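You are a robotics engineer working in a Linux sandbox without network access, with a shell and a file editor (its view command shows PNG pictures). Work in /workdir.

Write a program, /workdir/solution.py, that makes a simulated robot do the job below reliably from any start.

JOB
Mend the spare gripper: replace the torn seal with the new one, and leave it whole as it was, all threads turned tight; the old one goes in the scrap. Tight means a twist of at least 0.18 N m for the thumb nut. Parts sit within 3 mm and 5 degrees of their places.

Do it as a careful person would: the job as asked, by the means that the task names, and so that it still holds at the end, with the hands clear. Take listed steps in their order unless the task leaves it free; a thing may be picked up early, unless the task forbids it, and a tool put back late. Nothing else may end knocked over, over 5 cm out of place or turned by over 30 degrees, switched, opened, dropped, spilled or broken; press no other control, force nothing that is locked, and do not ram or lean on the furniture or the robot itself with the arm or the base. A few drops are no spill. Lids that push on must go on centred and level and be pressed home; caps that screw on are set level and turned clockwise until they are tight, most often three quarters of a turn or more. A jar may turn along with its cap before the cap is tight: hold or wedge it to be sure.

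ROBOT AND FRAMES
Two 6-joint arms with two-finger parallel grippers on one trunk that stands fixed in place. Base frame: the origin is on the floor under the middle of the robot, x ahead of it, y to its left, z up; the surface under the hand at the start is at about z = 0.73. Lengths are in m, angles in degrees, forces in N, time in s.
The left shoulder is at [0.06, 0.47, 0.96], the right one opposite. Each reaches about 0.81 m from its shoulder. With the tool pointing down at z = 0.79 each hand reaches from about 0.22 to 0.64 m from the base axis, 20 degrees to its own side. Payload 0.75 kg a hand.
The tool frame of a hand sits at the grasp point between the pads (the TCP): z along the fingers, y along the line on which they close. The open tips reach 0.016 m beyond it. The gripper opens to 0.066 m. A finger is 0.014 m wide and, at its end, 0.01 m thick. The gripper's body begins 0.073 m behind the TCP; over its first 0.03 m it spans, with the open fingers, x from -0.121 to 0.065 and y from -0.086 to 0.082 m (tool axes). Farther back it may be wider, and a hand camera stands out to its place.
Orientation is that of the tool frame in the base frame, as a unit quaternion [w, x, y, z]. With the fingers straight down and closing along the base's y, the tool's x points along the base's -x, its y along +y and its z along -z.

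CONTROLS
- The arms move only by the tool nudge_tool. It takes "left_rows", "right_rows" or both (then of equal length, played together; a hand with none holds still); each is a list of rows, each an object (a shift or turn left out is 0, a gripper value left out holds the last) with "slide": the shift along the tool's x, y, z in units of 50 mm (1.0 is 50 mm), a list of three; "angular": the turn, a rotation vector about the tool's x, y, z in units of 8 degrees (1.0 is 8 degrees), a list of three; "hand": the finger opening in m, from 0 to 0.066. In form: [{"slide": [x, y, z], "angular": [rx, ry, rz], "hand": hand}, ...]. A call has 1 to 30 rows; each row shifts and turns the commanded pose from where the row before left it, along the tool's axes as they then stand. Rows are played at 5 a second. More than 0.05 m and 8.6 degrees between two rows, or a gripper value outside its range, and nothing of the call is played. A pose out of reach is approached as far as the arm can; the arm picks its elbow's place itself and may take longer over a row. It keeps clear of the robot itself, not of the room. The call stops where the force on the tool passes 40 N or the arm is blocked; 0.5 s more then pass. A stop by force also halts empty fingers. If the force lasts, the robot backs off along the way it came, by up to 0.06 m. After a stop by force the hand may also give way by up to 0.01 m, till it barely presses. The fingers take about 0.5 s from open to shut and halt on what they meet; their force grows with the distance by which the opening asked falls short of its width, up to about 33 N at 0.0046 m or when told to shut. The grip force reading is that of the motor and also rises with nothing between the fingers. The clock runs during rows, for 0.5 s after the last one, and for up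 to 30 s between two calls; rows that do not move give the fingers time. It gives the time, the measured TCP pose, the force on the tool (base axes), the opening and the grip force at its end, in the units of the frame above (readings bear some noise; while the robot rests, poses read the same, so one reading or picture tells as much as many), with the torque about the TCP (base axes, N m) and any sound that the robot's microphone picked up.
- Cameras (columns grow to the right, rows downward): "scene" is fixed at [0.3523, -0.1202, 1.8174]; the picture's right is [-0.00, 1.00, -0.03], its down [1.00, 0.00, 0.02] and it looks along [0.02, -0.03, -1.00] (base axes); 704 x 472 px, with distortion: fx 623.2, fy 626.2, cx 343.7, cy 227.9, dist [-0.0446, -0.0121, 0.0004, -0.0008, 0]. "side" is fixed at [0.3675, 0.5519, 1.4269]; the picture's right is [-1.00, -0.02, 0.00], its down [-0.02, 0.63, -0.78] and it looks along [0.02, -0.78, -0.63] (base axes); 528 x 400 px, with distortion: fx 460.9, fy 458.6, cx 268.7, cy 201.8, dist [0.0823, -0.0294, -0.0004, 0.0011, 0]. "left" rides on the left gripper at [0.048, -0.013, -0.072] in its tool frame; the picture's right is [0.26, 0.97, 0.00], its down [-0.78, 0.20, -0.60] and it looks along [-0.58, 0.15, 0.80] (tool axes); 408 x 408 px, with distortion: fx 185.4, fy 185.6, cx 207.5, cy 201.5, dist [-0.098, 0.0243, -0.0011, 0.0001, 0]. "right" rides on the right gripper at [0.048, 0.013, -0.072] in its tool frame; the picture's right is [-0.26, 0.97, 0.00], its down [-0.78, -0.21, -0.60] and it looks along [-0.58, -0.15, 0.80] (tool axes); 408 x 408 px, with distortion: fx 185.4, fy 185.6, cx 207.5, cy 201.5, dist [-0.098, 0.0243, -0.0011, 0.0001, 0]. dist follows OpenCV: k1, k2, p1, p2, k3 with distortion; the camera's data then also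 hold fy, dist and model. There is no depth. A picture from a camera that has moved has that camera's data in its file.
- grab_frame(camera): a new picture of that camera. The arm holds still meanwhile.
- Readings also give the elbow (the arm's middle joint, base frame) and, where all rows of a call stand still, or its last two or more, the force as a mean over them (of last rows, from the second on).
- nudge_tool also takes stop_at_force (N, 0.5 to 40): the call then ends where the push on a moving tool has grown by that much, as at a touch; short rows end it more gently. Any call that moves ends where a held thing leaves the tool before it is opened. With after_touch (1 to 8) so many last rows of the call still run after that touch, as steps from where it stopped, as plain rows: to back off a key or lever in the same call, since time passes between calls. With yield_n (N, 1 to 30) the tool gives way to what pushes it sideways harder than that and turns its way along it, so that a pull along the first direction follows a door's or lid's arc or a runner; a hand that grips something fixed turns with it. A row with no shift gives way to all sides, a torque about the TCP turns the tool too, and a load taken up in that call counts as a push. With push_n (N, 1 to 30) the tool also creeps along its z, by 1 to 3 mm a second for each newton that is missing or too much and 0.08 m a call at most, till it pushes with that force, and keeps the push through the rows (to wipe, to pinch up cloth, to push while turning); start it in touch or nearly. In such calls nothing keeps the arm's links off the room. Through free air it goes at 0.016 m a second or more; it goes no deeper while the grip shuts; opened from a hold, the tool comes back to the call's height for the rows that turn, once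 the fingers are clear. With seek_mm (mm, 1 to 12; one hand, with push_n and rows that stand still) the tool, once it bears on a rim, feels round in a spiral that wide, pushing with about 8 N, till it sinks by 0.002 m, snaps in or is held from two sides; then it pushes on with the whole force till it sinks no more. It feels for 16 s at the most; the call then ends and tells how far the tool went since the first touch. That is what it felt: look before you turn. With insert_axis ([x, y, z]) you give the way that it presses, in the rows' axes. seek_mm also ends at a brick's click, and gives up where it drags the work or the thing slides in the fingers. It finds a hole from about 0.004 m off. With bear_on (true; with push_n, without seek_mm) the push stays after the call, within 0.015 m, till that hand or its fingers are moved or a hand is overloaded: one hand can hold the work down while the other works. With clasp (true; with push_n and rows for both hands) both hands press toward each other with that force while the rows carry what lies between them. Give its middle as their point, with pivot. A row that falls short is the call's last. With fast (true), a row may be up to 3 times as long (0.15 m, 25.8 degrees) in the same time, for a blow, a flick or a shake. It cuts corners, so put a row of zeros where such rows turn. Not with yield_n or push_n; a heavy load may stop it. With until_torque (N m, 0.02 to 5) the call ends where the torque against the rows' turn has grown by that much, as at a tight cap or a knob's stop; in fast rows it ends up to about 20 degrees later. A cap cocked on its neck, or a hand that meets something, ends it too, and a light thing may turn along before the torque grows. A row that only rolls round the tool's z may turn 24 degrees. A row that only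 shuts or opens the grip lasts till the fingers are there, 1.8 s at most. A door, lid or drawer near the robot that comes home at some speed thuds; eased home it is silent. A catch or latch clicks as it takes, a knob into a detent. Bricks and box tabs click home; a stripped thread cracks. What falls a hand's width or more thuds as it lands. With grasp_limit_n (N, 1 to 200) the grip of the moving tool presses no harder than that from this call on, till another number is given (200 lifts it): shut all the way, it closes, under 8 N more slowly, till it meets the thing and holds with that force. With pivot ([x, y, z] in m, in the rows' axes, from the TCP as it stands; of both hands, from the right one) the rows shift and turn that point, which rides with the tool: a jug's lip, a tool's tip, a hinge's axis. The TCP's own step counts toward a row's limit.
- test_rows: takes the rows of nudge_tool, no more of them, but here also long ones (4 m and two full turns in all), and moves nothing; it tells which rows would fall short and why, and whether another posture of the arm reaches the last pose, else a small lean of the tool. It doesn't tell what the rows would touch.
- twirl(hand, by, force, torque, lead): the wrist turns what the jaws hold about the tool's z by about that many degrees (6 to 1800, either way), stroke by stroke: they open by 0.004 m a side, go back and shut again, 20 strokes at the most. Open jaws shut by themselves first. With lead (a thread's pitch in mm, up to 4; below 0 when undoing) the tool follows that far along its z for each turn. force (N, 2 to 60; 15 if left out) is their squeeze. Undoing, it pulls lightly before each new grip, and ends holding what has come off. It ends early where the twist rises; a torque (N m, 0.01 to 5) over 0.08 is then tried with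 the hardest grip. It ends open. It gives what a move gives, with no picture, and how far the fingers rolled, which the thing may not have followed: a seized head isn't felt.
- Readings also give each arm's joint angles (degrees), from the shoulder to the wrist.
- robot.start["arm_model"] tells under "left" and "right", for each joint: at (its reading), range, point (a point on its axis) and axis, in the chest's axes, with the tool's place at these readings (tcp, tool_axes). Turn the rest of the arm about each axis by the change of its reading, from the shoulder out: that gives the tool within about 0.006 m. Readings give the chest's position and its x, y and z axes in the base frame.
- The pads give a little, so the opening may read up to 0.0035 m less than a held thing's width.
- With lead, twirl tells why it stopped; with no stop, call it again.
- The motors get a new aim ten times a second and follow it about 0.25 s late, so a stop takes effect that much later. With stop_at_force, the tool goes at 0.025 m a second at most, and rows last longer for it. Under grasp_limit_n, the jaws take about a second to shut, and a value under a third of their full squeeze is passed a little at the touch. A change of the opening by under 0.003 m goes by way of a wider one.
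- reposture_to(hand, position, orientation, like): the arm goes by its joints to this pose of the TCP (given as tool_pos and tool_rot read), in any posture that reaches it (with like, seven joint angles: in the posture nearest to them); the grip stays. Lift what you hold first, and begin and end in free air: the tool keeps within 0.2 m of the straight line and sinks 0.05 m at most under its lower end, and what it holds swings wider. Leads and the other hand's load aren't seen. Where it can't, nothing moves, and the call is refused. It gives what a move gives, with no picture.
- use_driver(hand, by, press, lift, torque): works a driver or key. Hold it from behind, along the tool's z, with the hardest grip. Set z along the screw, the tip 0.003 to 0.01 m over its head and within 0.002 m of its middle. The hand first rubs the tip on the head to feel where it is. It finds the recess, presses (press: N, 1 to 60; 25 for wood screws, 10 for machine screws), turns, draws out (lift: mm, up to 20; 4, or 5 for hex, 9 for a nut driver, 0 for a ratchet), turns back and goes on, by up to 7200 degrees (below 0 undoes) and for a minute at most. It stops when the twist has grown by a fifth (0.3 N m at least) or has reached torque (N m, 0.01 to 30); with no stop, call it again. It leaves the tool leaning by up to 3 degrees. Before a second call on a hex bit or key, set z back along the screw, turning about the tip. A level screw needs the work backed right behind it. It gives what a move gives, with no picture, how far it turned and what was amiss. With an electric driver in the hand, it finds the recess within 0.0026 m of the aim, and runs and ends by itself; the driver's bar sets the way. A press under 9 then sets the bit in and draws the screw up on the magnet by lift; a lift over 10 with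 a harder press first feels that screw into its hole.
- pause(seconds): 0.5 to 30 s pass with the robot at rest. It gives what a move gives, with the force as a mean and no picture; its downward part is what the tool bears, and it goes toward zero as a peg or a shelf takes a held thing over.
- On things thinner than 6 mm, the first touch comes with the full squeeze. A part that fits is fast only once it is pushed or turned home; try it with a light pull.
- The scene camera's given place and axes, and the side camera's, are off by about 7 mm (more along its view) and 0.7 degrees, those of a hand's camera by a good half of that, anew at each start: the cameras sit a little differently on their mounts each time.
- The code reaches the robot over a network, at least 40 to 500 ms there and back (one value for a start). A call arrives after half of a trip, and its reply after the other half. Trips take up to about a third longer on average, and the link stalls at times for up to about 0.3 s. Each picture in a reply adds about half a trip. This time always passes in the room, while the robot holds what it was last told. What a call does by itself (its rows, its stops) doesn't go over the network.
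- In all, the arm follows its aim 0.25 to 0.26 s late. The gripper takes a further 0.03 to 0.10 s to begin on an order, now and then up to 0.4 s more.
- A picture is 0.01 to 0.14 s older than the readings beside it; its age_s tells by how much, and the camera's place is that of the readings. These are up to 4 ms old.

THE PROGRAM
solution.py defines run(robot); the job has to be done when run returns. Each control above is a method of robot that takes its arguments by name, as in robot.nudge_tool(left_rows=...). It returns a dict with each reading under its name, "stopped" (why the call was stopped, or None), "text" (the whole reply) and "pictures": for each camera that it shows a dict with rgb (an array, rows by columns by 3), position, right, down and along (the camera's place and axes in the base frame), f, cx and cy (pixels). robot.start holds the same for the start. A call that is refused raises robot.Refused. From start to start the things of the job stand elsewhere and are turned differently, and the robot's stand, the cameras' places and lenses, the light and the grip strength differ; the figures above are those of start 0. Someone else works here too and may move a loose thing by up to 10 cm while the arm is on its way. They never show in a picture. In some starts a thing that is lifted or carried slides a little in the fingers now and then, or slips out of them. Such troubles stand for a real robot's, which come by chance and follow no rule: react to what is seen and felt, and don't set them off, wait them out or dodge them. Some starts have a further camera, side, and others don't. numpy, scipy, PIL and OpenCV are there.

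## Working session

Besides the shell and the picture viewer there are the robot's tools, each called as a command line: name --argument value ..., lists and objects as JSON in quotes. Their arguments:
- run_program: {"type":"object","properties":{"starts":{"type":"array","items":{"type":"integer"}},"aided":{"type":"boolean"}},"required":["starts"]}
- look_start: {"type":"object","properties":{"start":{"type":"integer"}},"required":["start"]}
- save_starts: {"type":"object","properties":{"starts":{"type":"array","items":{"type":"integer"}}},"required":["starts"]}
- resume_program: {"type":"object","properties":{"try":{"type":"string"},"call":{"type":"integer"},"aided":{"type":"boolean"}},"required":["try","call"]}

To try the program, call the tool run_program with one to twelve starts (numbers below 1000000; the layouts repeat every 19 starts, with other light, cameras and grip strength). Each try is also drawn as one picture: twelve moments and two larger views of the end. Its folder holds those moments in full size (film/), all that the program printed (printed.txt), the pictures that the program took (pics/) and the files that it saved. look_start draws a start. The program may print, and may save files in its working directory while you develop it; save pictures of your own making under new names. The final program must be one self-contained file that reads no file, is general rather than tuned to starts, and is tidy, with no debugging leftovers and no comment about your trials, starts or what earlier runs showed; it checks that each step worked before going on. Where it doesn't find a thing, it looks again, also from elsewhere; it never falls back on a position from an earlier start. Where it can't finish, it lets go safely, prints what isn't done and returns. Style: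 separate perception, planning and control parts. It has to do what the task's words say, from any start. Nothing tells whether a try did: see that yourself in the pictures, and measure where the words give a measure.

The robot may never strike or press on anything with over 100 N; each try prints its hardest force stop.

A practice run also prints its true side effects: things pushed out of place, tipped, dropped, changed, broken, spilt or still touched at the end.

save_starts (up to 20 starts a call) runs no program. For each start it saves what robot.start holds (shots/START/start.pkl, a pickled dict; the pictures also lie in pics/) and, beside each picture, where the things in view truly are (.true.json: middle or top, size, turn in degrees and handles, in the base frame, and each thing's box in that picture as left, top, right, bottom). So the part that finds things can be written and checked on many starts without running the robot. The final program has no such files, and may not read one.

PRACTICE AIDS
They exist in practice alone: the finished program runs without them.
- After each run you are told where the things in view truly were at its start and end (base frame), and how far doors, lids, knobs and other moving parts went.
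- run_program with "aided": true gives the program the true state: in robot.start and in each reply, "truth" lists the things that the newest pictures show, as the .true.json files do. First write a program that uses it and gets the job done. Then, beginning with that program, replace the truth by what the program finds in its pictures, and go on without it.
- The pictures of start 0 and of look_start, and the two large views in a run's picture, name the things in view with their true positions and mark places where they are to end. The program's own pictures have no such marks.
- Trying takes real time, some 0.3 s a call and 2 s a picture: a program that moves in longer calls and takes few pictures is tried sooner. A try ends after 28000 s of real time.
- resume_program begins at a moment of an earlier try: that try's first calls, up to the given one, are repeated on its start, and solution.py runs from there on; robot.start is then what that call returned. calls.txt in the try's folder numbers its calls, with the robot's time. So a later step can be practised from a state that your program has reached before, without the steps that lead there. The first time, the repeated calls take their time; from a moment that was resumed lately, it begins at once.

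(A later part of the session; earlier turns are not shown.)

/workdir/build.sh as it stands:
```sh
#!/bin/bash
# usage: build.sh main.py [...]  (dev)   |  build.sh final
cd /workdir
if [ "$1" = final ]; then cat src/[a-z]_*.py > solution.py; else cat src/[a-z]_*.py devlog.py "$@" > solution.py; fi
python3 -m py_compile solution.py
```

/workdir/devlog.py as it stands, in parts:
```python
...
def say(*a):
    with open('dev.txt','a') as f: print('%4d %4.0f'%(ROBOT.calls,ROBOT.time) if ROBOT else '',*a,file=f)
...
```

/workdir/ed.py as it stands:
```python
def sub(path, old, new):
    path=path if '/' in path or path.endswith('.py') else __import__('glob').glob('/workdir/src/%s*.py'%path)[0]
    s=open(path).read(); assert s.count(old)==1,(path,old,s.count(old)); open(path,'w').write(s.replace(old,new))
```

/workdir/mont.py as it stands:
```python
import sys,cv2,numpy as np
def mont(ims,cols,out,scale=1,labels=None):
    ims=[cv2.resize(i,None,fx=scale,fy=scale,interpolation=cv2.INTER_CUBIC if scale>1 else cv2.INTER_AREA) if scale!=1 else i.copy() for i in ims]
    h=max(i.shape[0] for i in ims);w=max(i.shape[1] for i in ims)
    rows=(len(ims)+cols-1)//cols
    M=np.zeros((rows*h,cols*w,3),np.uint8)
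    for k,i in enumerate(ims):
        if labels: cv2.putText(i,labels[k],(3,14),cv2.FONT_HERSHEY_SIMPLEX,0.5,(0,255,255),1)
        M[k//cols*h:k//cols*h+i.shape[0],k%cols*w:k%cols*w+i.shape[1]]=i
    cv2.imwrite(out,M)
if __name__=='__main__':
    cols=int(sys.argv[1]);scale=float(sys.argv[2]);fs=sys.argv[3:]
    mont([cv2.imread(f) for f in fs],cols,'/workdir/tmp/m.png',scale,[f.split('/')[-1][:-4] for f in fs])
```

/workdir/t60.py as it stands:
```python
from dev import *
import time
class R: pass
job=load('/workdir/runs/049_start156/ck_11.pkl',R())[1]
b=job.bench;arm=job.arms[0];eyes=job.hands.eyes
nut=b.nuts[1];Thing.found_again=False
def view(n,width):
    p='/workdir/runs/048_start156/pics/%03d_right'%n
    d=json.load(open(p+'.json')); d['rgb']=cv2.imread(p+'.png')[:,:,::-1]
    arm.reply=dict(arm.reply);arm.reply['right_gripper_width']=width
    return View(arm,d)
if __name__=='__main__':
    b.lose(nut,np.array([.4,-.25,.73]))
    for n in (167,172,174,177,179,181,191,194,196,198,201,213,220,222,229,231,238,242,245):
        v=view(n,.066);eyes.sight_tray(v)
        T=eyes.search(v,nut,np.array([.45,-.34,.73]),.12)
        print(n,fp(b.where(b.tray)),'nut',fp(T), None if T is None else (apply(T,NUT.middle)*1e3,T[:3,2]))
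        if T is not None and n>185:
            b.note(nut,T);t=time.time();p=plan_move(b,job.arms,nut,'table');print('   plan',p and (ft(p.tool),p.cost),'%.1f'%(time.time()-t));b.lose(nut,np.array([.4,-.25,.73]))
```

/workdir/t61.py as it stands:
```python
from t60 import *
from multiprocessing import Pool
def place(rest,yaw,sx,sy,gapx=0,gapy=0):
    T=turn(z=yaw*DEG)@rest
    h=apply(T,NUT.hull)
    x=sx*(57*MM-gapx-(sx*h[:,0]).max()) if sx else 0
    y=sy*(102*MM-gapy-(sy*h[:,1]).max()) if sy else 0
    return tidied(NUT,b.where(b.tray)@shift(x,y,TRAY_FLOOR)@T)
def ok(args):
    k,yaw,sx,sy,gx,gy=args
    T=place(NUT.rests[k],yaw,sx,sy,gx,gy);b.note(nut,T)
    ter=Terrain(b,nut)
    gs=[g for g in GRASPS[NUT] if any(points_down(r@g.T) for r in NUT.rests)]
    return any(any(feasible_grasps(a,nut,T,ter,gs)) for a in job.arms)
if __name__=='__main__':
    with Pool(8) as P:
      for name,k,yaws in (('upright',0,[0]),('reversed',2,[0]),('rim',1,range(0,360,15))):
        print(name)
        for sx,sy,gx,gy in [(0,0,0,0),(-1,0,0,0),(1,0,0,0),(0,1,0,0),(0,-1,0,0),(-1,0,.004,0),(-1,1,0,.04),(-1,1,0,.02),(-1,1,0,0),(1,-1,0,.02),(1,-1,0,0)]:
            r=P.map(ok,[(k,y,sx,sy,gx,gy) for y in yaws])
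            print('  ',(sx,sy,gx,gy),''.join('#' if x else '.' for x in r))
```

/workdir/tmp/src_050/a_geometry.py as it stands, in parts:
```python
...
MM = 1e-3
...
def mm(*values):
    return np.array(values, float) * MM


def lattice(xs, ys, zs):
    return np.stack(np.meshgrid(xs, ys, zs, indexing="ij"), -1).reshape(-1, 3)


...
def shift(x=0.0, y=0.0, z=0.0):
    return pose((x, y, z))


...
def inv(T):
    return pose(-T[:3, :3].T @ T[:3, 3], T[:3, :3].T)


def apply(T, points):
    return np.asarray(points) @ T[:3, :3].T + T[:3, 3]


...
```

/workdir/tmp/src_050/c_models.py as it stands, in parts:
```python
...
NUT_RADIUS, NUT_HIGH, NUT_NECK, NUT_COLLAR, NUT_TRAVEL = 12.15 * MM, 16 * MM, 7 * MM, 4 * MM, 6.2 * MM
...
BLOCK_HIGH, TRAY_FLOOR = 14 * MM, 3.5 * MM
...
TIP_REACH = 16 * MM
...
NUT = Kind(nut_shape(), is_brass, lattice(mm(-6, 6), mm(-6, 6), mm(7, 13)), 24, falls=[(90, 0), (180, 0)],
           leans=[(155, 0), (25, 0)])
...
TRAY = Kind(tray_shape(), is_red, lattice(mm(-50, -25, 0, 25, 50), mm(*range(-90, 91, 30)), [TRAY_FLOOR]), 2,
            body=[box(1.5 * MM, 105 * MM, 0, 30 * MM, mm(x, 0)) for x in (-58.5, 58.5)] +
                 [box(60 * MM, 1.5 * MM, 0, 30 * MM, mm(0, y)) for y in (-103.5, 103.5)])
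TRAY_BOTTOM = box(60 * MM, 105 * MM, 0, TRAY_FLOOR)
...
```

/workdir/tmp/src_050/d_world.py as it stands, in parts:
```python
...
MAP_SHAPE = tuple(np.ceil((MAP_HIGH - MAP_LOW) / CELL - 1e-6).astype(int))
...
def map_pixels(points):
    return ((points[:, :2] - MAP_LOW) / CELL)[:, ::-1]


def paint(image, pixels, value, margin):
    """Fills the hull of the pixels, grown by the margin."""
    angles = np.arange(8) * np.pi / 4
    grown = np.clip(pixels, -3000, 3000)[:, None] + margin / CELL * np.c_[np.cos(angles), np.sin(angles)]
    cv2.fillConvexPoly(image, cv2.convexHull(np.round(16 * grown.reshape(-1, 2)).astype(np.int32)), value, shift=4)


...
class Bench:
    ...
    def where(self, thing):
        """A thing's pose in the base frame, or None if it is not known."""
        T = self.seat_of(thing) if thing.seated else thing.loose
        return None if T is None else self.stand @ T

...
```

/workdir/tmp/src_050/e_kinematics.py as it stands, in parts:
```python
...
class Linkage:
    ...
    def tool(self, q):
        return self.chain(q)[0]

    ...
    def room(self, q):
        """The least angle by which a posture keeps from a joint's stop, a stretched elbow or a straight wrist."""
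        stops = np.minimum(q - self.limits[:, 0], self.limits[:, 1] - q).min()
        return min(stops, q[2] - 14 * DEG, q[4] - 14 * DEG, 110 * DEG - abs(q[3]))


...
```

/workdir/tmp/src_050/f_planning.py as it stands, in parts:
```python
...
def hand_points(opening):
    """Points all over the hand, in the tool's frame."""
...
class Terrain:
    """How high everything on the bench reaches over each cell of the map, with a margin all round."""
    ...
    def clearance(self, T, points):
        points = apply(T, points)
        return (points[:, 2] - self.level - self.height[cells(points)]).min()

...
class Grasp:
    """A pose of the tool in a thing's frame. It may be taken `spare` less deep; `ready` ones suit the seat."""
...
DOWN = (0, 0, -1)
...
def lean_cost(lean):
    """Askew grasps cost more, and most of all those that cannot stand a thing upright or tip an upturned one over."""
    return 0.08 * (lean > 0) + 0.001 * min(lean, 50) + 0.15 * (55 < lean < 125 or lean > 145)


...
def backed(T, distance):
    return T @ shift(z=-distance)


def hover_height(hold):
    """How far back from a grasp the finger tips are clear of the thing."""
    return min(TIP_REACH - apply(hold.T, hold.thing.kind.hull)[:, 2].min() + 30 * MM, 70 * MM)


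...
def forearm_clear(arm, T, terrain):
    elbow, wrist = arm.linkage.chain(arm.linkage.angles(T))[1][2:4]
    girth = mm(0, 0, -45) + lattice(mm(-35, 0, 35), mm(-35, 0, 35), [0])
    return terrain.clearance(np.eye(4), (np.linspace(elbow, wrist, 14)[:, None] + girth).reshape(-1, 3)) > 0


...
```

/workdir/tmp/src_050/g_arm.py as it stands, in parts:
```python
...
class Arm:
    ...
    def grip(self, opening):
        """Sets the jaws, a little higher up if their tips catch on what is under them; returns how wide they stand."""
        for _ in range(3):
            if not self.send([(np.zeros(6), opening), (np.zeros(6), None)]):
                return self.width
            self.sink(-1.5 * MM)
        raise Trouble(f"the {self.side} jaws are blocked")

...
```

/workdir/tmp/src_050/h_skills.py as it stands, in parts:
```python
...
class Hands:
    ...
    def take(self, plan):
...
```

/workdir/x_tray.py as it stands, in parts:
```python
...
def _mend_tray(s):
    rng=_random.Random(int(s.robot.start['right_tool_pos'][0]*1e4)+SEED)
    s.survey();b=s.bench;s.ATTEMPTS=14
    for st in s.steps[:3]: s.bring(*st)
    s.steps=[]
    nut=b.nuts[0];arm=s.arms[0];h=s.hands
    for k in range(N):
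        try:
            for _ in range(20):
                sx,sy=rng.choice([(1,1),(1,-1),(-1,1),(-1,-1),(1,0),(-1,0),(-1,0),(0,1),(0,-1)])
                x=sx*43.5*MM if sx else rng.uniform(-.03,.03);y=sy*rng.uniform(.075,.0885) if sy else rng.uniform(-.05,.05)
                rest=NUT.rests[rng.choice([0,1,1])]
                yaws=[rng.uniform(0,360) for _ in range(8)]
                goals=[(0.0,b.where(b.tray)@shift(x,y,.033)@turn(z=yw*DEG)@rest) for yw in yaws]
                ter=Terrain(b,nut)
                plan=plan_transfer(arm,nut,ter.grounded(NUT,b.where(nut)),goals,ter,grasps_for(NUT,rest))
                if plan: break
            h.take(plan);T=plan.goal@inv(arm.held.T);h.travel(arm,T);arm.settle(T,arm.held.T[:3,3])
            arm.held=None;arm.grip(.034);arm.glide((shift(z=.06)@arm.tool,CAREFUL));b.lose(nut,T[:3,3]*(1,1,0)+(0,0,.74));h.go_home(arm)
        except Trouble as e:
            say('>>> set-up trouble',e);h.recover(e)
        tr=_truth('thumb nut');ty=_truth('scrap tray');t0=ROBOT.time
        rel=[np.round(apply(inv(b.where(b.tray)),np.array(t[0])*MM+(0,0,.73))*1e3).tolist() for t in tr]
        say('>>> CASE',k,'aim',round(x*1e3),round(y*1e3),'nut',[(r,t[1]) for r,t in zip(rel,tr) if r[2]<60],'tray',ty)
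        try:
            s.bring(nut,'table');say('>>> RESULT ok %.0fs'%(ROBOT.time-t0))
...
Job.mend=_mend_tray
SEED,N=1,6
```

```bash
cd /workdir && python3 - <<'E'
from ed import sub
sub('f_planning', """        self.level = bench.level
        low, raised = np.zeros((2, *MAP_SHAPE), np.float32)
        if bench.tray.loose is not None:
            paint(low, map_pixels(apply(bench.where(bench.tray), TRAY_BOTTOM)), TRAY_FLOOR, 0)
""", """        self.level, self.tray = bench.level, bench.where(bench.tray)
        low, raised = np.zeros((2, *MAP_SHAPE), np.float32)
        if self.tray is not None:
            paint(low, map_pixels(apply(self.tray, TRAY_BOTTOM)), TRAY_FLOOR, 0)
""")
sub('f_planning', """    def grounded(self, kind, T):
""", """    def pinches_tray(self, T, grasp):
        \"\"\"Whether a wall of the tray would come between a jaw and what it closes on.\"\"\"
        if self.tray is None:
            return False
        ways = np.outer((1, -1), (grasp.opening / 2, grasp.width / 2 - 8 * MM)).ravel()
        tips, corner = apply(inv(self.tray) @ T, lattice([0], ways, [TIP_REACH])), TRAY.hull.max(0)
        inside = np.all(np.abs(tips[:, :2]) < corner[:2], 1)
        return tips[:, 2].min() < corner[2] + 3 * MM and np.any(inside[::2] != inside[1::2])

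    def grounded(self, kind, T):
""")
sub('f_planning', """            if (all(terrain.room(backed(T, back), points) > 0 for back in mm(0, 15, 30)) and
                    terrain.room(T, hand_points(grasp.release)) > 0 and
                    terrain.clearance(backed(T, hover_height(hold)), points) > 0 and forearm_clear(arm, T, terrain)):
""", """            if (all(terrain.room(backed(T, back), points) > 0 for back in mm(0, 15, 30)) and
                    terrain.clearance(backed(T, hover_height(hold)), points) > 0 and
                    forearm_clear(arm, T, terrain) and not terrain.pinches_tray(T, grasp)):
""")
sub('f_planning', """    level = shift(z=plan.tool[2, 3] - T[2, 3]) @ T
    cramped = Terrain(bench, thing, 1 * MM).room(level, hand_points(plan.hold.grasp.opening)) < -4 * MM
    return None if cramped and not thing.seated else T
""", """    level, terrain, grasp = shift(z=plan.tool[2, 3] - T[2, 3]) @ T, Terrain(bench, thing, 1 * MM), plan.hold.grasp
    cramped = terrain.room(level, hand_points(grasp.opening)) < -4 * MM or terrain.pinches_tray(level, grasp)
    return None if cramped and not thing.seated else T
""")
sub('f_planning', """    \"\"\"A pose of the tool in a thing's frame. It may be taken `spare` less deep; `ready` ones suit the seat.\"\"\"

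    def __init__(self, centre, closing, approach, lean, depth, spare, width, cost, ready):
""", """    \"\"\"A pose of the tool in a thing's frame. It may be taken `spare` less deep; `ready` ones suit the seat. A thing
    that is taken askew may turn in the jaws, till it is as narrow as `least`.\"\"\"

    def __init__(self, centre, closing, approach, lean, depth, spare, width, cost, ready, least=None):
""")
sub('f_planning', """        self.spare, self.width, self.cost, self.ready = spare, width, cost, ready
""", """        self.spare, self.width, self.least, self.cost, self.ready = spare, width, least or width, cost, ready
""")
sub('f_planning', """    grasps = [Grasp(mm(0, off, 10), (side, 0, 0), DOWN, -side * lean, *mm(5.5, 6.5, 24.5), lean_cost(lean) + 0.07 * off,
                    lean == 0)
""", """    grasps = [Grasp(mm(0, off, 10), (side, 0, 0), DOWN, -side * lean, *mm(5.5, 6.5, 24.5),
                    lean_cost(lean) + 0.07 * off, lean == 0)
""")
sub('f_planning', """        grasps.append(Grasp(mm(0, 0, 8.5) - side * 6 * MM * across, closing, (0, -1, 0), 18 * side, 6.5 * MM, 3 * MM,
                            np.ptp(NUT.hull @ closing), 0.45 + 0.3 * abs(np.sin(2 * yaw)) + 0.1 * abs(side), False))
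""", """        cost = 0.45 + 0.3 * abs(np.sin(2 * yaw)) + 0.1 * abs(side)
        grasps.append(Grasp(mm(0, 0, 8.5) - side * 6 * MM * across, closing, (0, -1, 0), 18 * side, *mm(6.5, 3),
                            np.ptp(NUT.hull @ closing), cost, False, NUT_HIGH))
""")
sub('h_skills', """        elif abs(arm.grip(0) - hold.grasp.width) < 3 * MM:
""", """        elif hold.grasp.least - 3 * MM < arm.grip(0) < hold.grasp.width + 3 * MM:
""")
E
awk 'length>120{print FILENAME": "FNR": "length}' src/*.py; ./build.sh; cat dev.py | head -30; time python3 t61.py
```

```text
import glob,pickle,json,sys,os
for _f in sorted(glob.glob(os.environ.get('SRC','/workdir/src')+'/[a-z]_*.py')):
    exec(compile(open(_f).read(),_f,'exec'))
from mont import mont
np.set_printoptions(precision=2,suppress=True,linewidth=170)
def load_pic(path):
    d=json.load(open(path+'.json')); d['rgb']=cv2.imread(path+'.png')[:,:,::-1]
    return Picture(d)
def overlay(pic,items,scale=4,box=None,pad=15,size=None,gamma=1.0):
    outs=[Outline(pic,s,T,b) for s,T,b in items]
    px=np.concatenate([o.pixel for o in outs])
    if box is None:
        if len(px)==0: box=(0,0,pic.width,pic.height)
        else:
            lo=np.maximum(px.min(0)-pad,0).astype(int);hi=np.minimum(px.max(0)+pad,[pic.width,pic.height]).astype(int)
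            box=(lo[0],lo[1],hi[0],hi[1])
    if size: scale=size/max(box[2]-box[0],box[3]-box[1])
    im=cv2.resize(pic.rgb[box[1]:box[3],box[0]:box[2],::-1],None,fx=scale,fy=scale,interpolation=cv2.INTER_CUBIC)
    im=(255*(im/255.)**gamma).astype(np.uint8)
    cols=[(0,255,0),(255,0,255),(255,255,0),(0,128,255)]
    for k,o in enumerate(outs):
        for p in o.pixel:
            q=((p-box[:2]+.5)*scale-.5)*16
            cv2.circle(im,(int(q[0]),int(q[1])),16,cols[k%4],-1,cv2.LINE_AA,4)
    return im
def fmt(t): return '[%s | %s]'%(' '.join('%6.1f'%(x/MM) for x in t[:3]),' '.join('%5.1f'%(x/DEG) for x in t[3:]))
def qpose(p,q): return pose(p,Rotation.from_quat([q[1],q[2],q[3],q[0]]).as_matrix())
def bundle(build,par,free,groups,rounds=4,sig=0.7,prior_sd=2.0,verbose=True):
    """build(par,key)->Shape; groups: dict(T,prior,cov,views=[(pic,key,blockers)])"""
    p0=dict(par)
upright
   (0, 0, 0, 0) #
   (-1, 0, 0, 0) #
   (1, 0, 0, 0) #
   (0, 1, 0, 0) #
   (0, -1, 0, 0) #
   (-1, 0, 0.004, 0) #
   (-1, 1, 0, 0.04) #
   (-1, 1, 0, 0.02) .
   (-1, 1, 0, 0) .
   (1, -1, 0, 0.02) .
   (1, -1, 0, 0) .
reversed
   (0, 0, 0, 0) #
   (-1, 0, 0, 0) #
   (1, 0, 0, 0) #
   (0, 1, 0, 0) #
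   (0, -1, 0, 0) #
   (-1, 0, 0.004, 0) #
   (-1, 1, 0, 0.04) #
   (-1, 1, 0, 0.02) .
   (-1, 1, 0, 0) .
   (1, -1, 0, 0.02) .
   (1, -1, 0, 0) .
rim
   (0, 0, 0, 0) ########################
   (-1, 0, 0, 0) ##################.#####
   (1, 0, 0, 0) ######.#################
   (0, 1, 0, 0) ############.###########
   (0, -1, 0, 0) .#######################
   (-1, 0, 0.004, 0) ########################
   (-1, 1, 0, 0.04) ##################.#####
   (-1, 1, 0, 0.02) ........................
   (-1, 1, 0, 0) ........................
   (1, -1, 0, 0.02) ........................
   (1, -1, 0, 0) ........................
real	0m10.594s
user	0m17.555s
sys	0m1.066s
```

```bash
cd /workdir && python3 - <<'E'
s=open('x_tray.py').read()
s=s.replace("rng.choice([(1,1),(1,-1),(-1,1),(-1,-1),(1,0),(-1,0),(-1,0),(0,1),(0,-1)])","rng.choice([(1,0),(1,0),(-1,0),(-1,0),(0,1),(0,-1)])")
s=s.replace("rng.uniform(-.05,.05)","rng.uniform(-.035,.035)").replace("rng.uniform(-.03,.03)","rng.uniform(-.015,.015)")
s=s.replace("            h.take(plan);","            if not plan: say('>>> no set-up');return\n            h.take(plan);")
s=s.replace("s.ATTEMPTS=14","s.ATTEMPTS=10").replace("SEED,N=1,6","SEED,N=2,7")
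open('x_tray.py','w').write(s)
E
./build.sh x_tray.py
```

```text
(no output)
```

run_program --starts '[0,1,2,3,5,6]' --aided true

```text
start 0: the program ran to its end; ended at 732 s after 295 calls; force stops 1, the hardest at 43 N; side effects: none; picture: runs/052_start0/film.png
truly, at the start (base frame, m): seal middle [0.376, 0.017, 0.749], turned -83.0 degrees; cover plate middle [0.414, -0.13, 0.856], turned -90.0 degrees; thumb nut middle [0.414, -0.067, 0.869], turned -90.0 degrees; gripper finger middle [0.414, -0.107, 0.901], turned -90.0 degrees; thumb nut middle [0.414, -0.193, 0.869], turned -90.0 degrees; gripper finger middle [0.414, -0.153, 0.901], turned 90.0 degrees; torn seal middle [0.414, -0.13, 0.847], turned -90.0 degrees; scrap top [0.504, -0.4, 0.733], turned -90.0 degrees; seal block middle [0.376, 0.017, 0.737], turned -83.0 degrees
truly, at the end (base frame, m): seal middle [0.376, 0.017, 0.749], turned -83.0 degrees; cover plate middle [0.414, -0.13, 0.856], turned -90.0 degrees; thumb nut middle [0.515, -0.496, 0.749], turned -66.0 degrees; gripper finger middle [0.296, -0.196, 0.769], turned 149.0 degrees; thumb nut middle [0.414, -0.193, 0.869], turned -90.0 degrees; gripper finger middle [0.371, -0.481, 0.769], turned 59.0 degrees; torn seal middle [0.414, -0.13, 0.847], turned -90.0 degrees; scrap top [0.481, -0.411, 0.733], turned -95.0 degrees; garnish board middle [0.349, 0.445, 0.803], turned 0.0 degrees; board block middle [0.349, 0.49, 0.743], turned -90.0 degrees; beaker middle [0.514, 0.445, 0.771], turned 90.0 degrees; scrap tray middle [0.481, -0.411, 0.745], turned -95.0 degrees
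trying again: the jaws did not close well on the thumb nut
trying again: the thumb nut is not where it was
trying again: the thumb nut slipped out of the jaws
trying again: there is no way to take the thumb nut
trying again: there is no way to take the thumb nut
trying again: there is no way to take the thumb nut
trying again: there is no way to take the thumb nut
trying again: there is no way to take the thumb nut
trying again: there is no way to take the thumb nut
trying again: there is no way to take the thumb nut
trying again: there is no way to take the thumb nut
trying again: there is no way to take the thumb nut
trying again: there is no way to take the thumb nut

start 1: the program ran to its end; ended at 599 s after 235 calls; force stops 0; side effects: none; picture: runs/052_start1/film.png
truly, at the start (base frame, m): seal middle [0.413, 0.12, 0.749], turned -93.0 degrees; cover plate middle [0.414, -0.13, 0.856], turned -90.0 degrees; thumb nut middle [0.414, -0.067, 0.869], turned -90.0 degrees; gripper finger middle [0.414, -0.107, 0.901], turned -90.0 degrees; thumb nut middle [0.414, -0.193, 0.869], turned -90.0 degrees; gripper finger middle [0.414, -0.153, 0.901], turned 90.0 degrees; torn seal middle [0.414, -0.13, 0.847], turned -90.0 degrees; scrap top [0.504, -0.4, 0.733], turned -90.0 degrees; seal block middle [0.413, 0.12, 0.737], turned -93.0 degrees; leaflet middle [0.7, -0.045, 0.863], turned -93.0 degrees; garnish board middle [0.349, 0.445, 0.803], turned 0.0 degrees; scrap tray middle [0.504, -0.4, 0.745], turned -90.0 degrees
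truly, at the end (base frame, m): seal middle [0.413, 0.12, 0.749], turned -93.0 degrees; cover plate middle [0.414, -0.13, 0.856], turned -90.0 degrees; thumb nut middle [0.292, -0.216, 0.738], turned 62.0 degrees; gripper finger middle [0.384, -0.5, 0.769], turned -149.0 degrees; thumb nut middle [0.414, -0.193, 0.869], turned -90.0 degrees; gripper finger middle [0.522, -0.237, 0.769], turned 120.0 degrees; torn seal middle [0.414, -0.13, 0.847], turned -90.0 degrees; scrap top [0.502, -0.407, 0.733], turned -89.0 degrees; garnish board middle [0.349, 0.445, 0.803], turned 0.0 degrees; garnish board middle [0.349, 0.49, 0.803], turned 0.0 degrees; garnish board middle [0.349, 0.535, 0.803], turned 0.0 degrees; board block middle [0.349, 0.49, 0.743], turned -90.0 degrees; beaker middle [0.514, 0.445, 0.771], turned 90.0 degrees; scrap tray middle [0.502, -0.407, 0.745], turned -89.0 degrees; beaker middle [0.514, 0.545, 0.771], turned 90.0 degrees; seal block middle [0.413, 0.12, 0.737], turned -93.0 degrees

start 2: the program ran to its end; ended at 1305 s after 416 calls; force stops 0; side effects: none; picture: runs/052_start2/film.png
truly, at the start (base frame, m): seal middle [0.375, 0.037, 0.749], turned -87.0 degrees; cover plate middle [0.364, -0.18, 0.856], turned -90.0 degrees; thumb nut middle [0.364, -0.117, 0.869], turned -90.0 degrees; gripper finger middle [0.364, -0.157, 0.901], turned -90.0 degrees; thumb nut middle [0.364, -0.243, 0.869], turned -90.0 degrees; gripper finger middle [0.364, -0.203, 0.901], turned 90.0 degrees; torn seal middle [0.364, -0.18, 0.847], turned -90.0 degrees; scrap top [0.454, -0.45, 0.733], turned -90.0 degrees; seal block middle [0.375, 0.037, 0.737], turned -87.0 degrees; leaflet middle [0.654, -0.135, 0.863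], turned -85.0 degrees; scrap tray middle [0.454, -0.45, 0.745], turned -90.0 degrees
truly, at the end (base frame, m): seal middle [0.375, 0.037, 0.749], turned -87.0 degrees; cover plate middle [0.364, -0.18, 0.856], turned -90.0 degrees; thumb nut middle [0.482, -0.369, 0.742], turned -99.0 degrees; gripper finger middle [0.507, -0.288, 0.769], turned -121.0 degrees; thumb nut middle [0.364, -0.243, 0.869], turned -90.0 degrees; gripper finger middle [0.499, -0.194, 0.769], turned 89.0 degrees; torn seal middle [0.364, -0.18, 0.847], turned -90.0 degrees; scrap top [0.454, -0.449, 0.733], turned -90.0 degrees; garnish board middle [0.299, 0.395, 0.803], turned 0.0 degrees; board block middle [0.299, 0.44, 0.743], turned -90.0 degrees; scrap tray middle [0.454, -0.449, 0.745], turned -90.0 degrees; seal block middle [0.375, 0.037, 0.737], turned -87.0 degrees
trying again: there is no way to take the thumb nut
trying again: there is no way to take the thumb nut
trying again: there is no way to take the thumb nut
trying again: there is no way to take the thumb nut
trying again: there is no way to take the thumb nut
trying again: there is no way to take the thumb nut
trying again: there is no way to take the thumb nut
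trying again: there is no way to take the thumb nut
trying again: there is no way to take the thumb nut
trying again: there is no way to take the thumb nut

start 3: the program ran to its end; ended at 708 s after 314 calls; force stops 0; side effects: none; picture: runs/052_start3/film.png
truly, at the start (base frame, m): seal middle [0.303, 0.013, 0.749], turned -54.0 degrees; cover plate middle [0.364, -0.18, 0.856], turned -90.0 degrees; thumb nut middle [0.364, -0.117, 0.869], turned -90.0 degrees; gripper finger middle [0.364, -0.157, 0.901], turned -90.0 degrees; thumb nut middle [0.364, -0.243, 0.869], turned -90.0 degrees; gripper finger middle [0.364, -0.203, 0.901], turned 90.0 degrees; torn seal middle [0.364, -0.18, 0.847], turned -90.0 degrees; scrap top [0.454, -0.45, 0.733], turned -90.0 degrees; garnish board middle [0.299, 0.485, 0.803], turned 0.0 degrees; garnish board middle [0.299, 0.44, 0.803], turned 0.0 degrees; garnish board middle [0.299, 0.395, 0.803], turned 0.0 degrees; beaker middle [0.464, 0.495, 0.771], turned 90.0 degrees; beaker middle [0.464, 0.395, 0.771], turned 90.0 degrees; board block middle [0.299, 0.44, 0.743], turned -90.0 degrees; scrap tray middle [0.454, -0.45, 0.745], turned -90.0 degrees; leaflet middle [0.663, 0.74, 0.863], turned -90.0 degrees
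truly, at the end (base frame, m): seal middle [0.303, 0.013, 0.749], turned -54.0 degrees; cover plate middle [0.364, -0.18, 0.856], turned -90.0 degrees; thumb nut middle [0.338, -0.492, 0.738], turned -123.0 degrees; gripper finger middle [0.468, -0.28, 0.769], turned 120.0 degrees; thumb nut middle [0.364, -0.243, 0.869], turned -90.0 degrees; gripper finger middle [0.598, -0.503, 0.769], turned 31.0 degrees; torn seal middle [0.364, -0.18, 0.847], turned -90.0 degrees; scrap top [0.455, -0.436, 0.733], turned -89.0 degrees; garnish board middle [0.299, 0.395, 0.803], turned 0.0 degrees; garnish board middle [0.299, 0.44, 0.803], turned 0.0 degrees; garnish board middle [0.299, 0.485, 0.803], turned 0.0 degrees; board block middle [0.299, 0.44, 0.743], turned -90.0 degrees; beaker middle [0.464, 0.395, 0.771], turned 90.0 degrees; beaker middle [0.464, 0.495, 0.771], turned 90.0 degrees; scrap tray middle [0.455, -0.436, 0.745], turned -89.0 degrees
trying again: the thumb nut is not where it was
trying again: the thumb nut lies otherwise than planned

start 5: the program ran to its end; ended at 650 s after 282 calls; force stops 0; side effects: none; picture: runs/052_start5/film.png
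truly, at the start (base frame, m): seal middle [0.558, 0.114, 0.749], turned -92.0 degrees; cover plate middle [0.414, -0.13, 0.856], turned -90.0 degrees; thumb nut middle [0.414, -0.067, 0.869], turned -90.0 degrees; gripper finger middle [0.414, -0.107, 0.901], turned -90.0 degrees; thumb nut middle [0.414, -0.193, 0.869], turned -90.0 degrees; gripper finger middle [0.414, -0.153, 0.901], turned 90.0 degrees; torn seal middle [0.414, -0.13, 0.847], turned -90.0 degrees; scrap top [0.504, -0.4, 0.733], turned -90.0 degrees; seal block middle [0.558, 0.114, 0.737], turned -92.0 degrees
truly, at the end (base frame, m): seal middle [0.558, 0.114, 0.749], turned -92.0 degrees; cover plate middle [0.414, -0.13, 0.856], turned -90.0 degrees; thumb nut middle [0.547, -0.316, 0.747], turned 54.0 degrees; gripper finger middle [0.54, -0.246, 0.769], turned -121.0 degrees; thumb nut middle [0.414, -0.193, 0.869], turned -90.0 degrees; gripper finger middle [0.293, -0.203, 0.769], turned 149.0 degrees; torn seal middle [0.414, -0.13, 0.847], turned -90.0 degrees; scrap top [0.506, -0.406, 0.733], turned -90.0 degrees; garnish board middle [0.349, 0.445, 0.803], turned 0.0 degrees; garnish board middle [0.349, 0.49, 0.803], turned 0.0 degrees; garnish board middle [0.349, 0.535, 0.803], turned 0.0 degrees; board block middle [0.349, 0.49, 0.743], turned -90.0 degrees; beaker middle [0.514, 0.445, 0.771], turned 90.0 degrees; scrap tray middle [0.506, -0.406, 0.745], turned -90.0 degrees; beaker middle [0.514, 0.545, 0.771], turned 90.0 degrees
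trying again: there is no way to take the thumb nut
trying again: there is no way to take the thumb nut
trying again: there is no way to take the thumb nut
trying again: there is no way to take the thumb nut
trying again: there is no way to take the thumb nut
trying again: there is no way to take the thumb nut
trying again: there is no way to take the thumb nut
trying again: there is no way to take the thumb nut
trying again: there is no way to take the thumb nut
trying again: there is no way to take the thumb nut

start 6: the program ran to its end; ended at 642 s after 235 calls; force stops 0; side effects: none; picture: runs/052_start6/film.png
truly, at the start (base frame, m): seal middle [0.378, 0.046, 0.749], turned -55.0 degrees; cover plate middle [0.414, -0.13, 0.856], turned -90.0 degrees; thumb nut middle [0.414, -0.067, 0.869], turned -90.0 degrees; gripper finger middle [0.414, -0.107, 0.901], turned -90.0 degrees; thumb nut middle [0.414, -0.193, 0.869], turned -90.0 degrees; gripper finger middle [0.414, -0.153, 0.901], turned 90.0 degrees; torn seal middle [0.414, -0.13, 0.847], turned -90.0 degrees; scrap top [0.504, -0.4, 0.733], turned -90.0 degrees; scrap tray middle [0.504, -0.4, 0.745], turned -90.0 degrees; seal block middle [0.378, 0.046, 0.737], turned -55.0 degrees; leaflet middle [0.704, -0.164, 0.863], turned -93.0 degrees
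truly, at the end (base frame, m): seal middle [0.378, 0.046, 0.749], turned -55.0 degrees; cover plate middle [0.414, -0.13, 0.856], turned -90.0 degrees; thumb nut middle [0.456, -0.49, 0.747], turned 89.0 degrees; gripper finger middle [0.377, -0.483, 0.769], turned -151.0 degrees; thumb nut middle [0.414, -0.193, 0.869], turned -90.0 degrees; gripper finger middle [0.527, -0.232, 0.769], turned 119.0 degrees; torn seal middle [0.414, -0.13, 0.847], turned -90.0 degrees; scrap top [0.501, -0.402, 0.733], turned -92.0 degrees; garnish board middle [0.349, 0.445, 0.803], turned 0.0 degrees; garnish board middle [0.349, 0.49, 0.803], turned 0.0 degrees; board block middle [0.349, 0.49, 0.743], turned -90.0 degrees; beaker middle [0.514, 0.445, 0.771], turned 90.0 degrees; scrap tray middle [0.501, -0.402, 0.745], turned -92.0 degrees; beaker middle [0.514, 0.545, 0.771], turned 90.0 degrees; seal block middle [0.378, 0.046, 0.737], turned -55.0 degrees
trying again: there is no way to take the thumb nut
trying again: the thumb nut is not where it was
trying again: the thumb nut is not where it was
trying again: the thumb nut lies otherwise than planned
trying again: the thumb nut is not where it was
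trying again: there is no way to take the thumb nut
trying again: there is no way to take the thumb nut
trying again: there is no way to take the thumb nut
trying again: there is no way to take the thumb nut
```

```bash
cd /workdir && for i in 0 1 2 3 5 6; do echo == $i; grep ">>>" runs/052_start$i/dev.txt | grep -v "no way" | cut -c1-200; done
```

```text
== 0
 104  242 >>> CASE 0 aim 1 78 nut [([3.0, 75.0, 14.0], 0)] tray [([504.0, -400.0, 15.0], 0, -90.0)]
 117  273 >>> RESULT ok 30s
 131  301 >>> CASE 1 aim -14 76 nut [([-16.0, 74.0, 14.0], 0)] tray [([504.0, -400.0, 15.0], 0, -90.0)]
 144  331 >>> RESULT ok 30s
 157  358 >>> CASE 2 aim -7 -84 nut [([-4.0, -91.0, 14.0], 0)] tray [([505.0, -400.0, 15.0], 0, -90.0)]
 171  391 >>> RESULT ok 34s
 177  405 >>> set-up trouble the thumb nut slipped out of the jaws
 181  409 >>> CASE 3 aim -44 -18 nut [([-132.0, -20.0, 10.0], 0)] tray [([504.0, -400.0, 15.0], 0, -90.0)]
 183  412 >>> RESULT ok 4s
 198  444 >>> CASE 4 aim -11 -76 nut [([18.0, -70.0, 14.0], 0)] tray [([504.0, -399.0, 15.0], 0, -90.0)]
 211  474 >>> RESULT ok 29s
 223  505 >>> CASE 5 aim -14 -85 nut [([-46.0, -43.0, 18.0], 90)] tray [([504.0, -399.0, 15.0], 0, -90.0)]
 230  530 >>> trying again: the jaws did not close well on the thumb nut
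 234  543 >>> trying again: the thumb nut is not where it was
 243  571 >>> trying again: the thumb nut slipped out of the jaws
 258  603 >>> RESULT ok 98s
 273  633 >>> CASE 6 aim 15 -75 nut [([42.0, -90.0, 21.0], 125)] tray [([481.0, -411.0, 15.0], 0, -95.0)]
 294  719 >>> RESULT FAILED the thumb nut could not be brought to the table [([515.0, -496.0, 19.0], 125, -66.0), ([414.0, -193.0, 139.0], 0, -90.0)]
== 1
 100  263 >>> CASE 0 aim 13 86 nut [([15.0, 90.0, 14.0], 0)] tray [([504.0, -400.0, 15.0], 0, -90.0)]
 114  300 >>> RESULT ok 37s
 127  328 >>> CASE 1 aim -4 -80 nut [([-0.0, -78.0, 14.0], 0)] tray [([503.0, -400.0, 15.0], 0, -90.0)]
 141  364 >>> RESULT ok 36s
 143  369 >>> set-up trouble the thumb nut is not where it was
 145  369 >>> CASE 2 aim 44 5 nut [([-211.0, 183.0, 10.0], 0)] tray [([504.0, -400.0, 15.0], 0, -90.0)]
 147  376 >>> RESULT ok 6s
 159  408 >>> CASE 3 aim -44 25 nut [([-42.0, 32.0, 14.0], 0)] tray [([503.0, -400.0, 15.0], 0, -89.0)]
 172  442 >>> RESULT ok 34s
 175  451 >>> set-up trouble the thumb nut is not where it was
 177  451 >>> CASE 4 aim 6 -78 nut [([-209.0, 185.0, 10.0], 0)] tray [([502.0, -399.0, 15.0], 0, -89.0)]
 179  457 >>> RESULT ok 6s
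 193  493 >>> CASE 5 aim -44 10 nut [([-18.0, 4.0, 14.0], 0)] tray [([502.0, -399.0, 15.0], 0, -89.0)]
 207  527 >>> RESULT ok 34s
 219  556 >>> CASE 6 aim -44 -35 nut [([-38.0, -31.0, 14.0], 0)] tray [([502.0, -398.0, 15.0], 0, -89.0)]
 234  593 >>> RESULT ok 37s
== 2
 107  272 >>> CASE 0 aim 44 -21 nut [([31.0, 26.0, 13.0], 180)] tray [([454.0, -450.0, 15.0], 0, -90.0)]
 121  326 >>> RESULT ok 54s
 203  579 >>> CASE 1 aim 44 -19 nut [([14.0, 26.0, 13.0], 180)] tray [([453.0, -450.0, 15.0], 0, -89.0)]
 218  631 >>> RESULT ok 51s
 299  899 >>> CASE 2 aim 44 24 nut [([-21.0, -20.0, 13.0], 180)] tray [([453.0, -450.0, 15.0], 0, -89.0)]
 312  943 >>> RESULT ok 45s
 394 1235 >>> CASE 3 aim -1 81 nut [([30.0, 72.0, 13.0], 0)] tray [([454.0, -449.0, 15.0], 0, -90.0)]
 415 1297 >>> RESULT FAILED the thumb nut could not be brought to the table [([482.0, -369.0, 12.0], 0, -99.0), ([364.0, -243.0, 139.0], 0, -90.0)]
== 3
 105  244 >>> CASE 0 aim 44 17 nut [([11.0, -15.0, 12.0], 180)] tray [([454.0, -450.0, 15.0], 0, -90.0)]
 109  262 >>> trying again: the thumb nut is not where it was
 125  308 >>> RESULT ok 64s
 128  316 >>> righting the thumb nut lies otherwise than planned
 152  364 >>> CASE 1 aim 44 -18 nut [([19.0, -37.0, 12.0], 0)] tray [([458.0, -451.0, 15.0], 0, -89.0)]
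 166  393 >>> RESULT ok 29s
 179  416 >>> CASE 2 aim -13 80 nut [([-22.0, 84.0, 12.0], 0)] tray [([458.0, -450.0, 15.0], 0, -89.0)]
 192  445 >>> RESULT ok 29s
 204  470 >>> CASE 3 aim 44 -33 nut [([42.0, -36.0, 12.0], 0)] tray [([458.0, -450.0, 15.0], 0, -89.0)]
 208  479 >>> trying again: the thumb nut lies otherwise than planned
 221  505 >>> RESULT ok 35s
 233  528 >>> CASE 4 aim -44 9 nut [([-21.0, -35.0, 12.0], 180)] tray [([458.0, -441.0, 15.0], 0, -89.0)]
 248  567 >>> RESULT ok 39s
 272  619 >>> CASE 5 aim -44 19 nut [([-45.0, 16.0, 12.0], 0)] tray [([457.0, -443.0, 15.0], 0, -89.0)]
 285  646 >>> RESULT ok 28s
 300  678 >>> CASE 6 aim -44 5 nut [([-11.0, 59.0, 12.0], 0)] tray [([456.0, -437.0, 15.0], 0, -89.0)]
 313  704 >>> RESULT ok 26s
== 5
 101  238 >>> CASE 0 aim 44 -17 nut [([43.0, -10.0, 15.0], 0)] tray [([505.0, -400.0, 15.0], 0, -90.0)]
 114  266 >>> RESULT ok 29s
 127  290 >>> CASE 1 aim -44 8 nut [([-45.0, 2.0, 15.0], 0)] tray [([505.0, -401.0, 15.0], 0, -90.0)]
 140  317 >>> RESULT ok 27s
 154  343 >>> CASE 2 aim -44 24 nut [([-44.0, 18.0, 15.0], 0)] tray [([505.0, -406.0, 15.0], 0, -90.0)]
 167  371 >>> RESULT ok 28s
 183  406 >>> CASE 3 aim -44 12 nut [([-24.0, -17.0, 15.0], 180)] tray [([505.0, -406.0, 15.0], 0, -90.0)]
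 198  440 >>> RESULT ok 35s
 220  488 >>> CASE 4 aim -10 77 nut [([-3.0, 34.0, 15.0], 180)] tray [([505.0, -407.0, 15.0], 0, -90.0)]
 233  521 >>> RESULT ok 32s
 258  580 >>> CASE 5 aim -44 0 nut [([37.0, 85.0, 20.0], 90)] tray [([506.0, -406.0, 15.0], 0, -90.0)]
 281  642 >>> RESULT FAILED the thumb nut could not be brought to the table [([547.0, -316.0, 17.0], 90, 54.0), ([414.0, -193.0, 139.0], 0, -90.0)]
== 6
 101  243 >>> CASE 0 aim 44 -1 nut [([40.0, 17.0, 17.0], 90)] tray [([504.0, -400.0, 15.0], 0, -90.0)]
 125  312 >>> RESULT ok 69s
 147  363 >>> CASE 1 aim 10 -83 nut [([4.0, -85.0, 13.0], 0)] tray [([505.0, -401.0, 15.0], 0, -90.0)]
 160  396 >>> RESULT ok 33s
 172  424 >>> CASE 2 aim -44 -20 nut [([-48.0, -23.0, 13.0], 0)] tray [([503.0, -401.0, 15.0], 0, -91.0)]
 185  455 >>> RESULT ok 31s
 198  482 >>> CASE 3 aim 44 16 nut [([-28.0, -91.0, 19.0], 70)] tray [([503.0, -402.0, 15.0], 0, -91.0)]
 204  507 >>> trying again: the thumb nut is not where it was
 208  525 >>> trying again: the thumb nut is not where it was
 212  545 >>> trying again: the thumb nut lies otherwise than planned
 214  558 >>> trying again: the thumb nut is not where it was
 234  632 >>> RESULT FAILED the thumb nut could not be brought to the table [([456.0, -490.0, 17.0], 90, 89.0), ([414.0, -193.0, 139.0], 0, -90.0)]
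```

```bash
cd /workdir && awk '$1>=107 && $1<=203' runs/052_start2/dev.txt | grep -E "plan|locate|let go|grip|search" | cut -c1-230
```

```text
 109  277   search p17 scrap tray () (454.1 -440.3 -0.8 yaw 1 tilt 0) m0.97/n107 m0.97/n107 m0.71/n85 true-bel [-0.1  -9.73  0.85] tilt 0 0.2s
 109  277   search p17 thumb nut (False,) (486.8 -404.2 19.0 yaw 0 tilt 180) m0.97/n66 m1.00/n47 m0.56/n48 true-bel [  0.23 -10.79   1.01] tilt 180 1.7s
 109  277  plan right  cost 0.69 from (486.8 -404.2 19.0 yaw 0 tilt 180) tool (478.2 -401.9 21.6 yaw 165 lean 35) to (330.0 -481.1 17.0 yaw 180 tilt 172) tool (330.0 -472.7 20.9 yaw 90 lean 27) 17.6s
 111  303   search p18 scrap tray () (449.6 -443.4 -1.6 yaw 1 tilt 0) m0.95/n76 m0.95/n76 m0.95/n76 true-bel [ 4.39 -6.58  1.58] tilt 0 0.3s
 111  303   locate p18 thumb nut (482.3 -408.3 19.0 yaw 0 tilt 180) m0.94/n70 m0.84/n50 [-4.5 4.1 0.0 | 0.0 0.0 -0.0] true-bel [ 4.71 -6.68  1.01] tilt 180
 115  312   grip 0.0 tool (473.8 -406.1 20.4 yaw 165 lean 35) part  F [ 1.4  0.7 -0.7] w 24.8
 118  322   let go (329.2 -481.0 15.6 yaw 178 tilt 172) F [0.3 2.8 5.2]
 119  324   grip 34.5 tool (330.5 -473.4 17.8 yaw 90 lean 27) part  F [ 1.6  0.7 -2.2] w 35.1
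 121  326   locate p19 thumb nut (328.5 -481.2 15.5 yaw 0 tilt 180) m1.00/n67 m0.94/n46 [-0.7 1.3 0.2 | 0.0 0.0 -0.0] 
 121  326  plan right  cost 0.54 from (328.5 -481.2 15.5 yaw -0 tilt 180) tool (328.5 -472.3 18.1 yaw 90 lean 35) to (330.0 -481.1 17.0 yaw 180 tilt 172) tool (330.0 -472.7 20.9 yaw 90 lean 27) 19.6s
 123  349   search p20 scrap tray () None m1.00/n42 m0.30/n40 m0.24/n51  0.2s
 123  349   locate p20 thumb nut (328.4 -481.7 15.5 yaw 0 tilt 180) m0.91/n70 m0.78/n50 [-0.1 0.6 0.0 | 0.0 0.0 -0.0] 
 126  356   grip 0.0 tool (328.4 -472.3 17.3 yaw 90 lean 35) part  F [ 0.6 -0.7  0.4] w 24.9
 129  364   let go (331.2 -481.4 16.9 yaw 176 tilt 172) F [ 0.1 -0.5  0.5]
 130  366   grip 34.5 tool (331.0 -471.4 20.0 yaw 90 lean 27) part  F [ 0.1 -0.6 -0.2] w 34.9
 132  368   locate p21 thumb nut (330.5 -480.8 15.5 yaw 0 tilt 180) m1.00/n66 m0.94/n47 [-0.7 0.6 1.5 | 0.0 0.0 -0.0] true-bel [ 1.49 -4.19  0.51] tilt 180
 132  368  plan right  cost 0.54 from (330.5 -480.8 15.5 yaw 0 tilt 180) tool (330.5 -472.0 18.1 yaw 90 lean 35) to (330.0 -481.1 17.0 yaw 180 tilt 172) tool (330.0 -472.7 20.9 yaw 90 lean 27) 14.1s
 134  386   search p22 scrap tray () None m1.00/n45 m1.00/n44 m0.19/n52  0.2s
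 134  386   locate p22 thumb nut (330.6 -481.4 15.5 yaw 0 tilt 180) m0.91/n70 m0.90/n50 [0.1 0.5 0.0 | 0.0 0.0 -0.0] true-bel [ 1.44 -3.64  0.51] tilt 180
 137  392   grip 0.0 tool (332.1 -472.1 19.3 yaw 90 lean 35) part  F [ 1.6  0.2 -0.3] w 24.9
 140  401   let go (330.6 -480.1 15.4 yaw 178 tilt 172) F [-0.5  1.7  2.7]
 141  402   grip 34.5 tool (330.6 -471.6 20.5 yaw 90 lean 27) part  F [ 0.7  0.6 -0.8] w 34.9
 143  405   locate p23 thumb nut (329.9 -478.9 15.5 yaw 0 tilt 180) m1.00/n66 m0.91/n46 [-0.7 -0.1 0.0 | 0.0 0.0 -0.0] true-bel [ 1.08 -4.06  0.51] tilt 180
 143  405  plan right  cost 0.54 from (329.9 -478.9 15.5 yaw -0 tilt 180) tool (329.9 -470.1 18.1 yaw 90 lean 35) to (330.0 -481.1 17.0 yaw 180 tilt 172) tool (330.0 -472.7 20.9 yaw 90 lean 27) 12.3s
 145  420   search p24 scrap tray () None m1.00/n43 m1.00/n42 m0.08/n37  0.1s
 145  420   locate p24 thumb nut (329.8 -479.4 15.5 yaw 0 tilt 180) m0.99/n69 m0.88/n50 [-0.2 0.4 0.0 | 0.0 0.0 -0.0] true-bel [ 1.24 -3.63  0.51] tilt 180
 148  427   grip 0.0 tool (329.5 -470.9 19.0 yaw 90 lean 35) part  F [0.5 0.2 0.2] w 24.9
 151  435   let go (329.7 -481.4 16.4 yaw -180 tilt 172) F [-1.5  0.5  3.5]
 152  436   grip 34.5 tool (330.2 -473.1 20.9 yaw 90 lean 27) part  F [ 0.   0.1 -1.5] w 34.9
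 154  439   locate p25 thumb nut (329.1 -481.7 15.5 yaw 0 tilt 180) m1.00/n66 m0.94/n46 [-0.6 1.4 1.0 | 0.0 0.0 -0.0] true-bel [ 1.89 -4.3   0.51] tilt 180
 154  439  plan right  cost 0.54 from (329.1 -481.7 15.5 yaw -0 tilt 180) tool (329.1 -472.9 18.1 yaw 90 lean 35) to (330.0 -481.1 17.0 yaw 180 tilt 172) tool (330.0 -472.7 20.9 yaw 90 lean 27) 12.6s
 156  454   search p26 scrap tray () None m1.00/n43 m0.28/n39 m0.22/n49  0.2s
 156  454   locate p26 thumb nut (329.0 -482.5 15.5 yaw 0 tilt 180) m1.00/n69 m0.90/n50 [-0.1 0.8 0.0 | 0.0 0.0 -0.0] true-bel [ 2.   -3.51  0.51] tilt 180
 159  461   grip 0.0 tool (327.4 -473.7 19.0 yaw 90 lean 35) part  F [-0.9  0.2  1.6] w 24.9
 162  469   let go (330.1 -481.2 15.9 yaw 177 tilt 172) F [-0.8  0.4  2. ]
 163  471   grip 34.5 tool (330.0 -473.1 20.7 yaw 90 lean 27) part  F [ 0.3 -0.3 -0.3] w 34.9
 165  474   locate p27 thumb nut (329.4 -479.4 15.5 yaw 0 tilt 180) m1.00/n66 m0.89/n46 [-0.8 -0.6 0.5 | 0.0 0.0 -0.0] true-bel [ 1.63 -4.59  0.51] tilt 180
 165  474  plan right  cost 0.54 from (329.4 -479.4 15.5 yaw -0 tilt 180) tool (329.4 -470.6 18.1 yaw 90 lean 35) to (330.0 -481.1 17.0 yaw 180 tilt 172) tool (330.0 -472.7 20.9 yaw 90 lean 27) 12.9s
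 167  490   search p28 scrap tray () None m1.00/n46 m1.00/n46 m0.43/n49  0.1s
 167  490   locate p28 thumb nut (329.2 -480.2 15.5 yaw 0 tilt 180) m0.97/n69 m0.84/n50 [-0.2 0.8 0.0 | 0.0 0.0 -0.0] true-bel [ 1.8  -3.83  0.51] tilt 180
 170  497   grip 0.0 tool (330.7 -470.3 17.4 yaw 90 lean 35) part  F [ 3.2  1.  -0.1] w 24.8
 173  505   let go (330.0 -481.1 16.7 yaw 176 tilt 172) F [0.1 0.  4.7]
 174  506   grip 34.5 tool (330.6 -471.0 20.0 yaw 90 lean 27) part  F [1.9 0.6 0.4] w 34.9
 176  509   locate p29 thumb nut (329.2 -480.9 15.5 yaw 0 tilt 180) m1.00/n67 m0.94/n47 [-0.9 0.9 1.3 | 0.0 0.0 -0.0] true-bel [ 1.84 -4.11  0.51] tilt 180
 176  509  plan right  cost 0.54 from (329.2 -480.9 15.5 yaw 0 tilt 180) tool (329.2 -472.1 18.1 yaw 90 lean 35) to (330.0 -481.1 17.0 yaw 180 tilt 172) tool (330.0 -472.7 20.9 yaw 90 lean 27) 12.8s
 178  525   search p30 scrap tray () None m1.00/n44 m0.28/n39 m0.20/n50  0.1s
 178  525   locate p30 thumb nut (329.2 -481.4 15.5 yaw 0 tilt 180) m0.99/n69 m0.90/n50 [0.1 0.5 0.0 | 0.0 0.0 -0.0] true-bel [ 1.78 -3.6   0.51] tilt 180
 181  532   grip 0.0 tool (329.3 -472.3 18.2 yaw 90 lean 35) part  F [0.8 1.7 0.7] w 24.8
 184  540   let go (328.6 -481.3 16.8 yaw -177 tilt 172) F [-2.7  0.5  2.3]
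 185  541   grip 34.5 tool (329.2 -472.9 20.3 yaw 90 lean 27) part  F [ 0.8  0.5 -0.6] w 34.9
 187  544   locate p31 thumb nut (328.2 -480.5 15.5 yaw 0 tilt 180) m1.00/n67 m0.89/n46 [-0.4 0.3 1.4 | 0.0 0.0 -0.0] true-bel [ 0.82 -4.52  0.51] tilt 180
 189  547   search p32 scrap tray () None m1.00/n48 m0.16/n69 m0.16/n44  0.2s
 189  547   locate p32 thumb nut (327.3 -481.9 15.5 yaw 0 tilt 180) m1.00/n69 m0.88/n50 [-0.9 1.4 0.0 | 0.0 0.0 -0.0] true-bel [ 1.69 -3.13  0.51] tilt 180
 194  557   grip 0.0 tool (326.0 -472.8 18.3 yaw 105 lean 35) part  F [-2.6 -1.   1.2] w 23.9
 199  571   grip 34.0 tool (492.9 -454.2 60.0 yaw -83 lean 39) part  F [ 0.9 -0.2 -0.1] w 33.8
```

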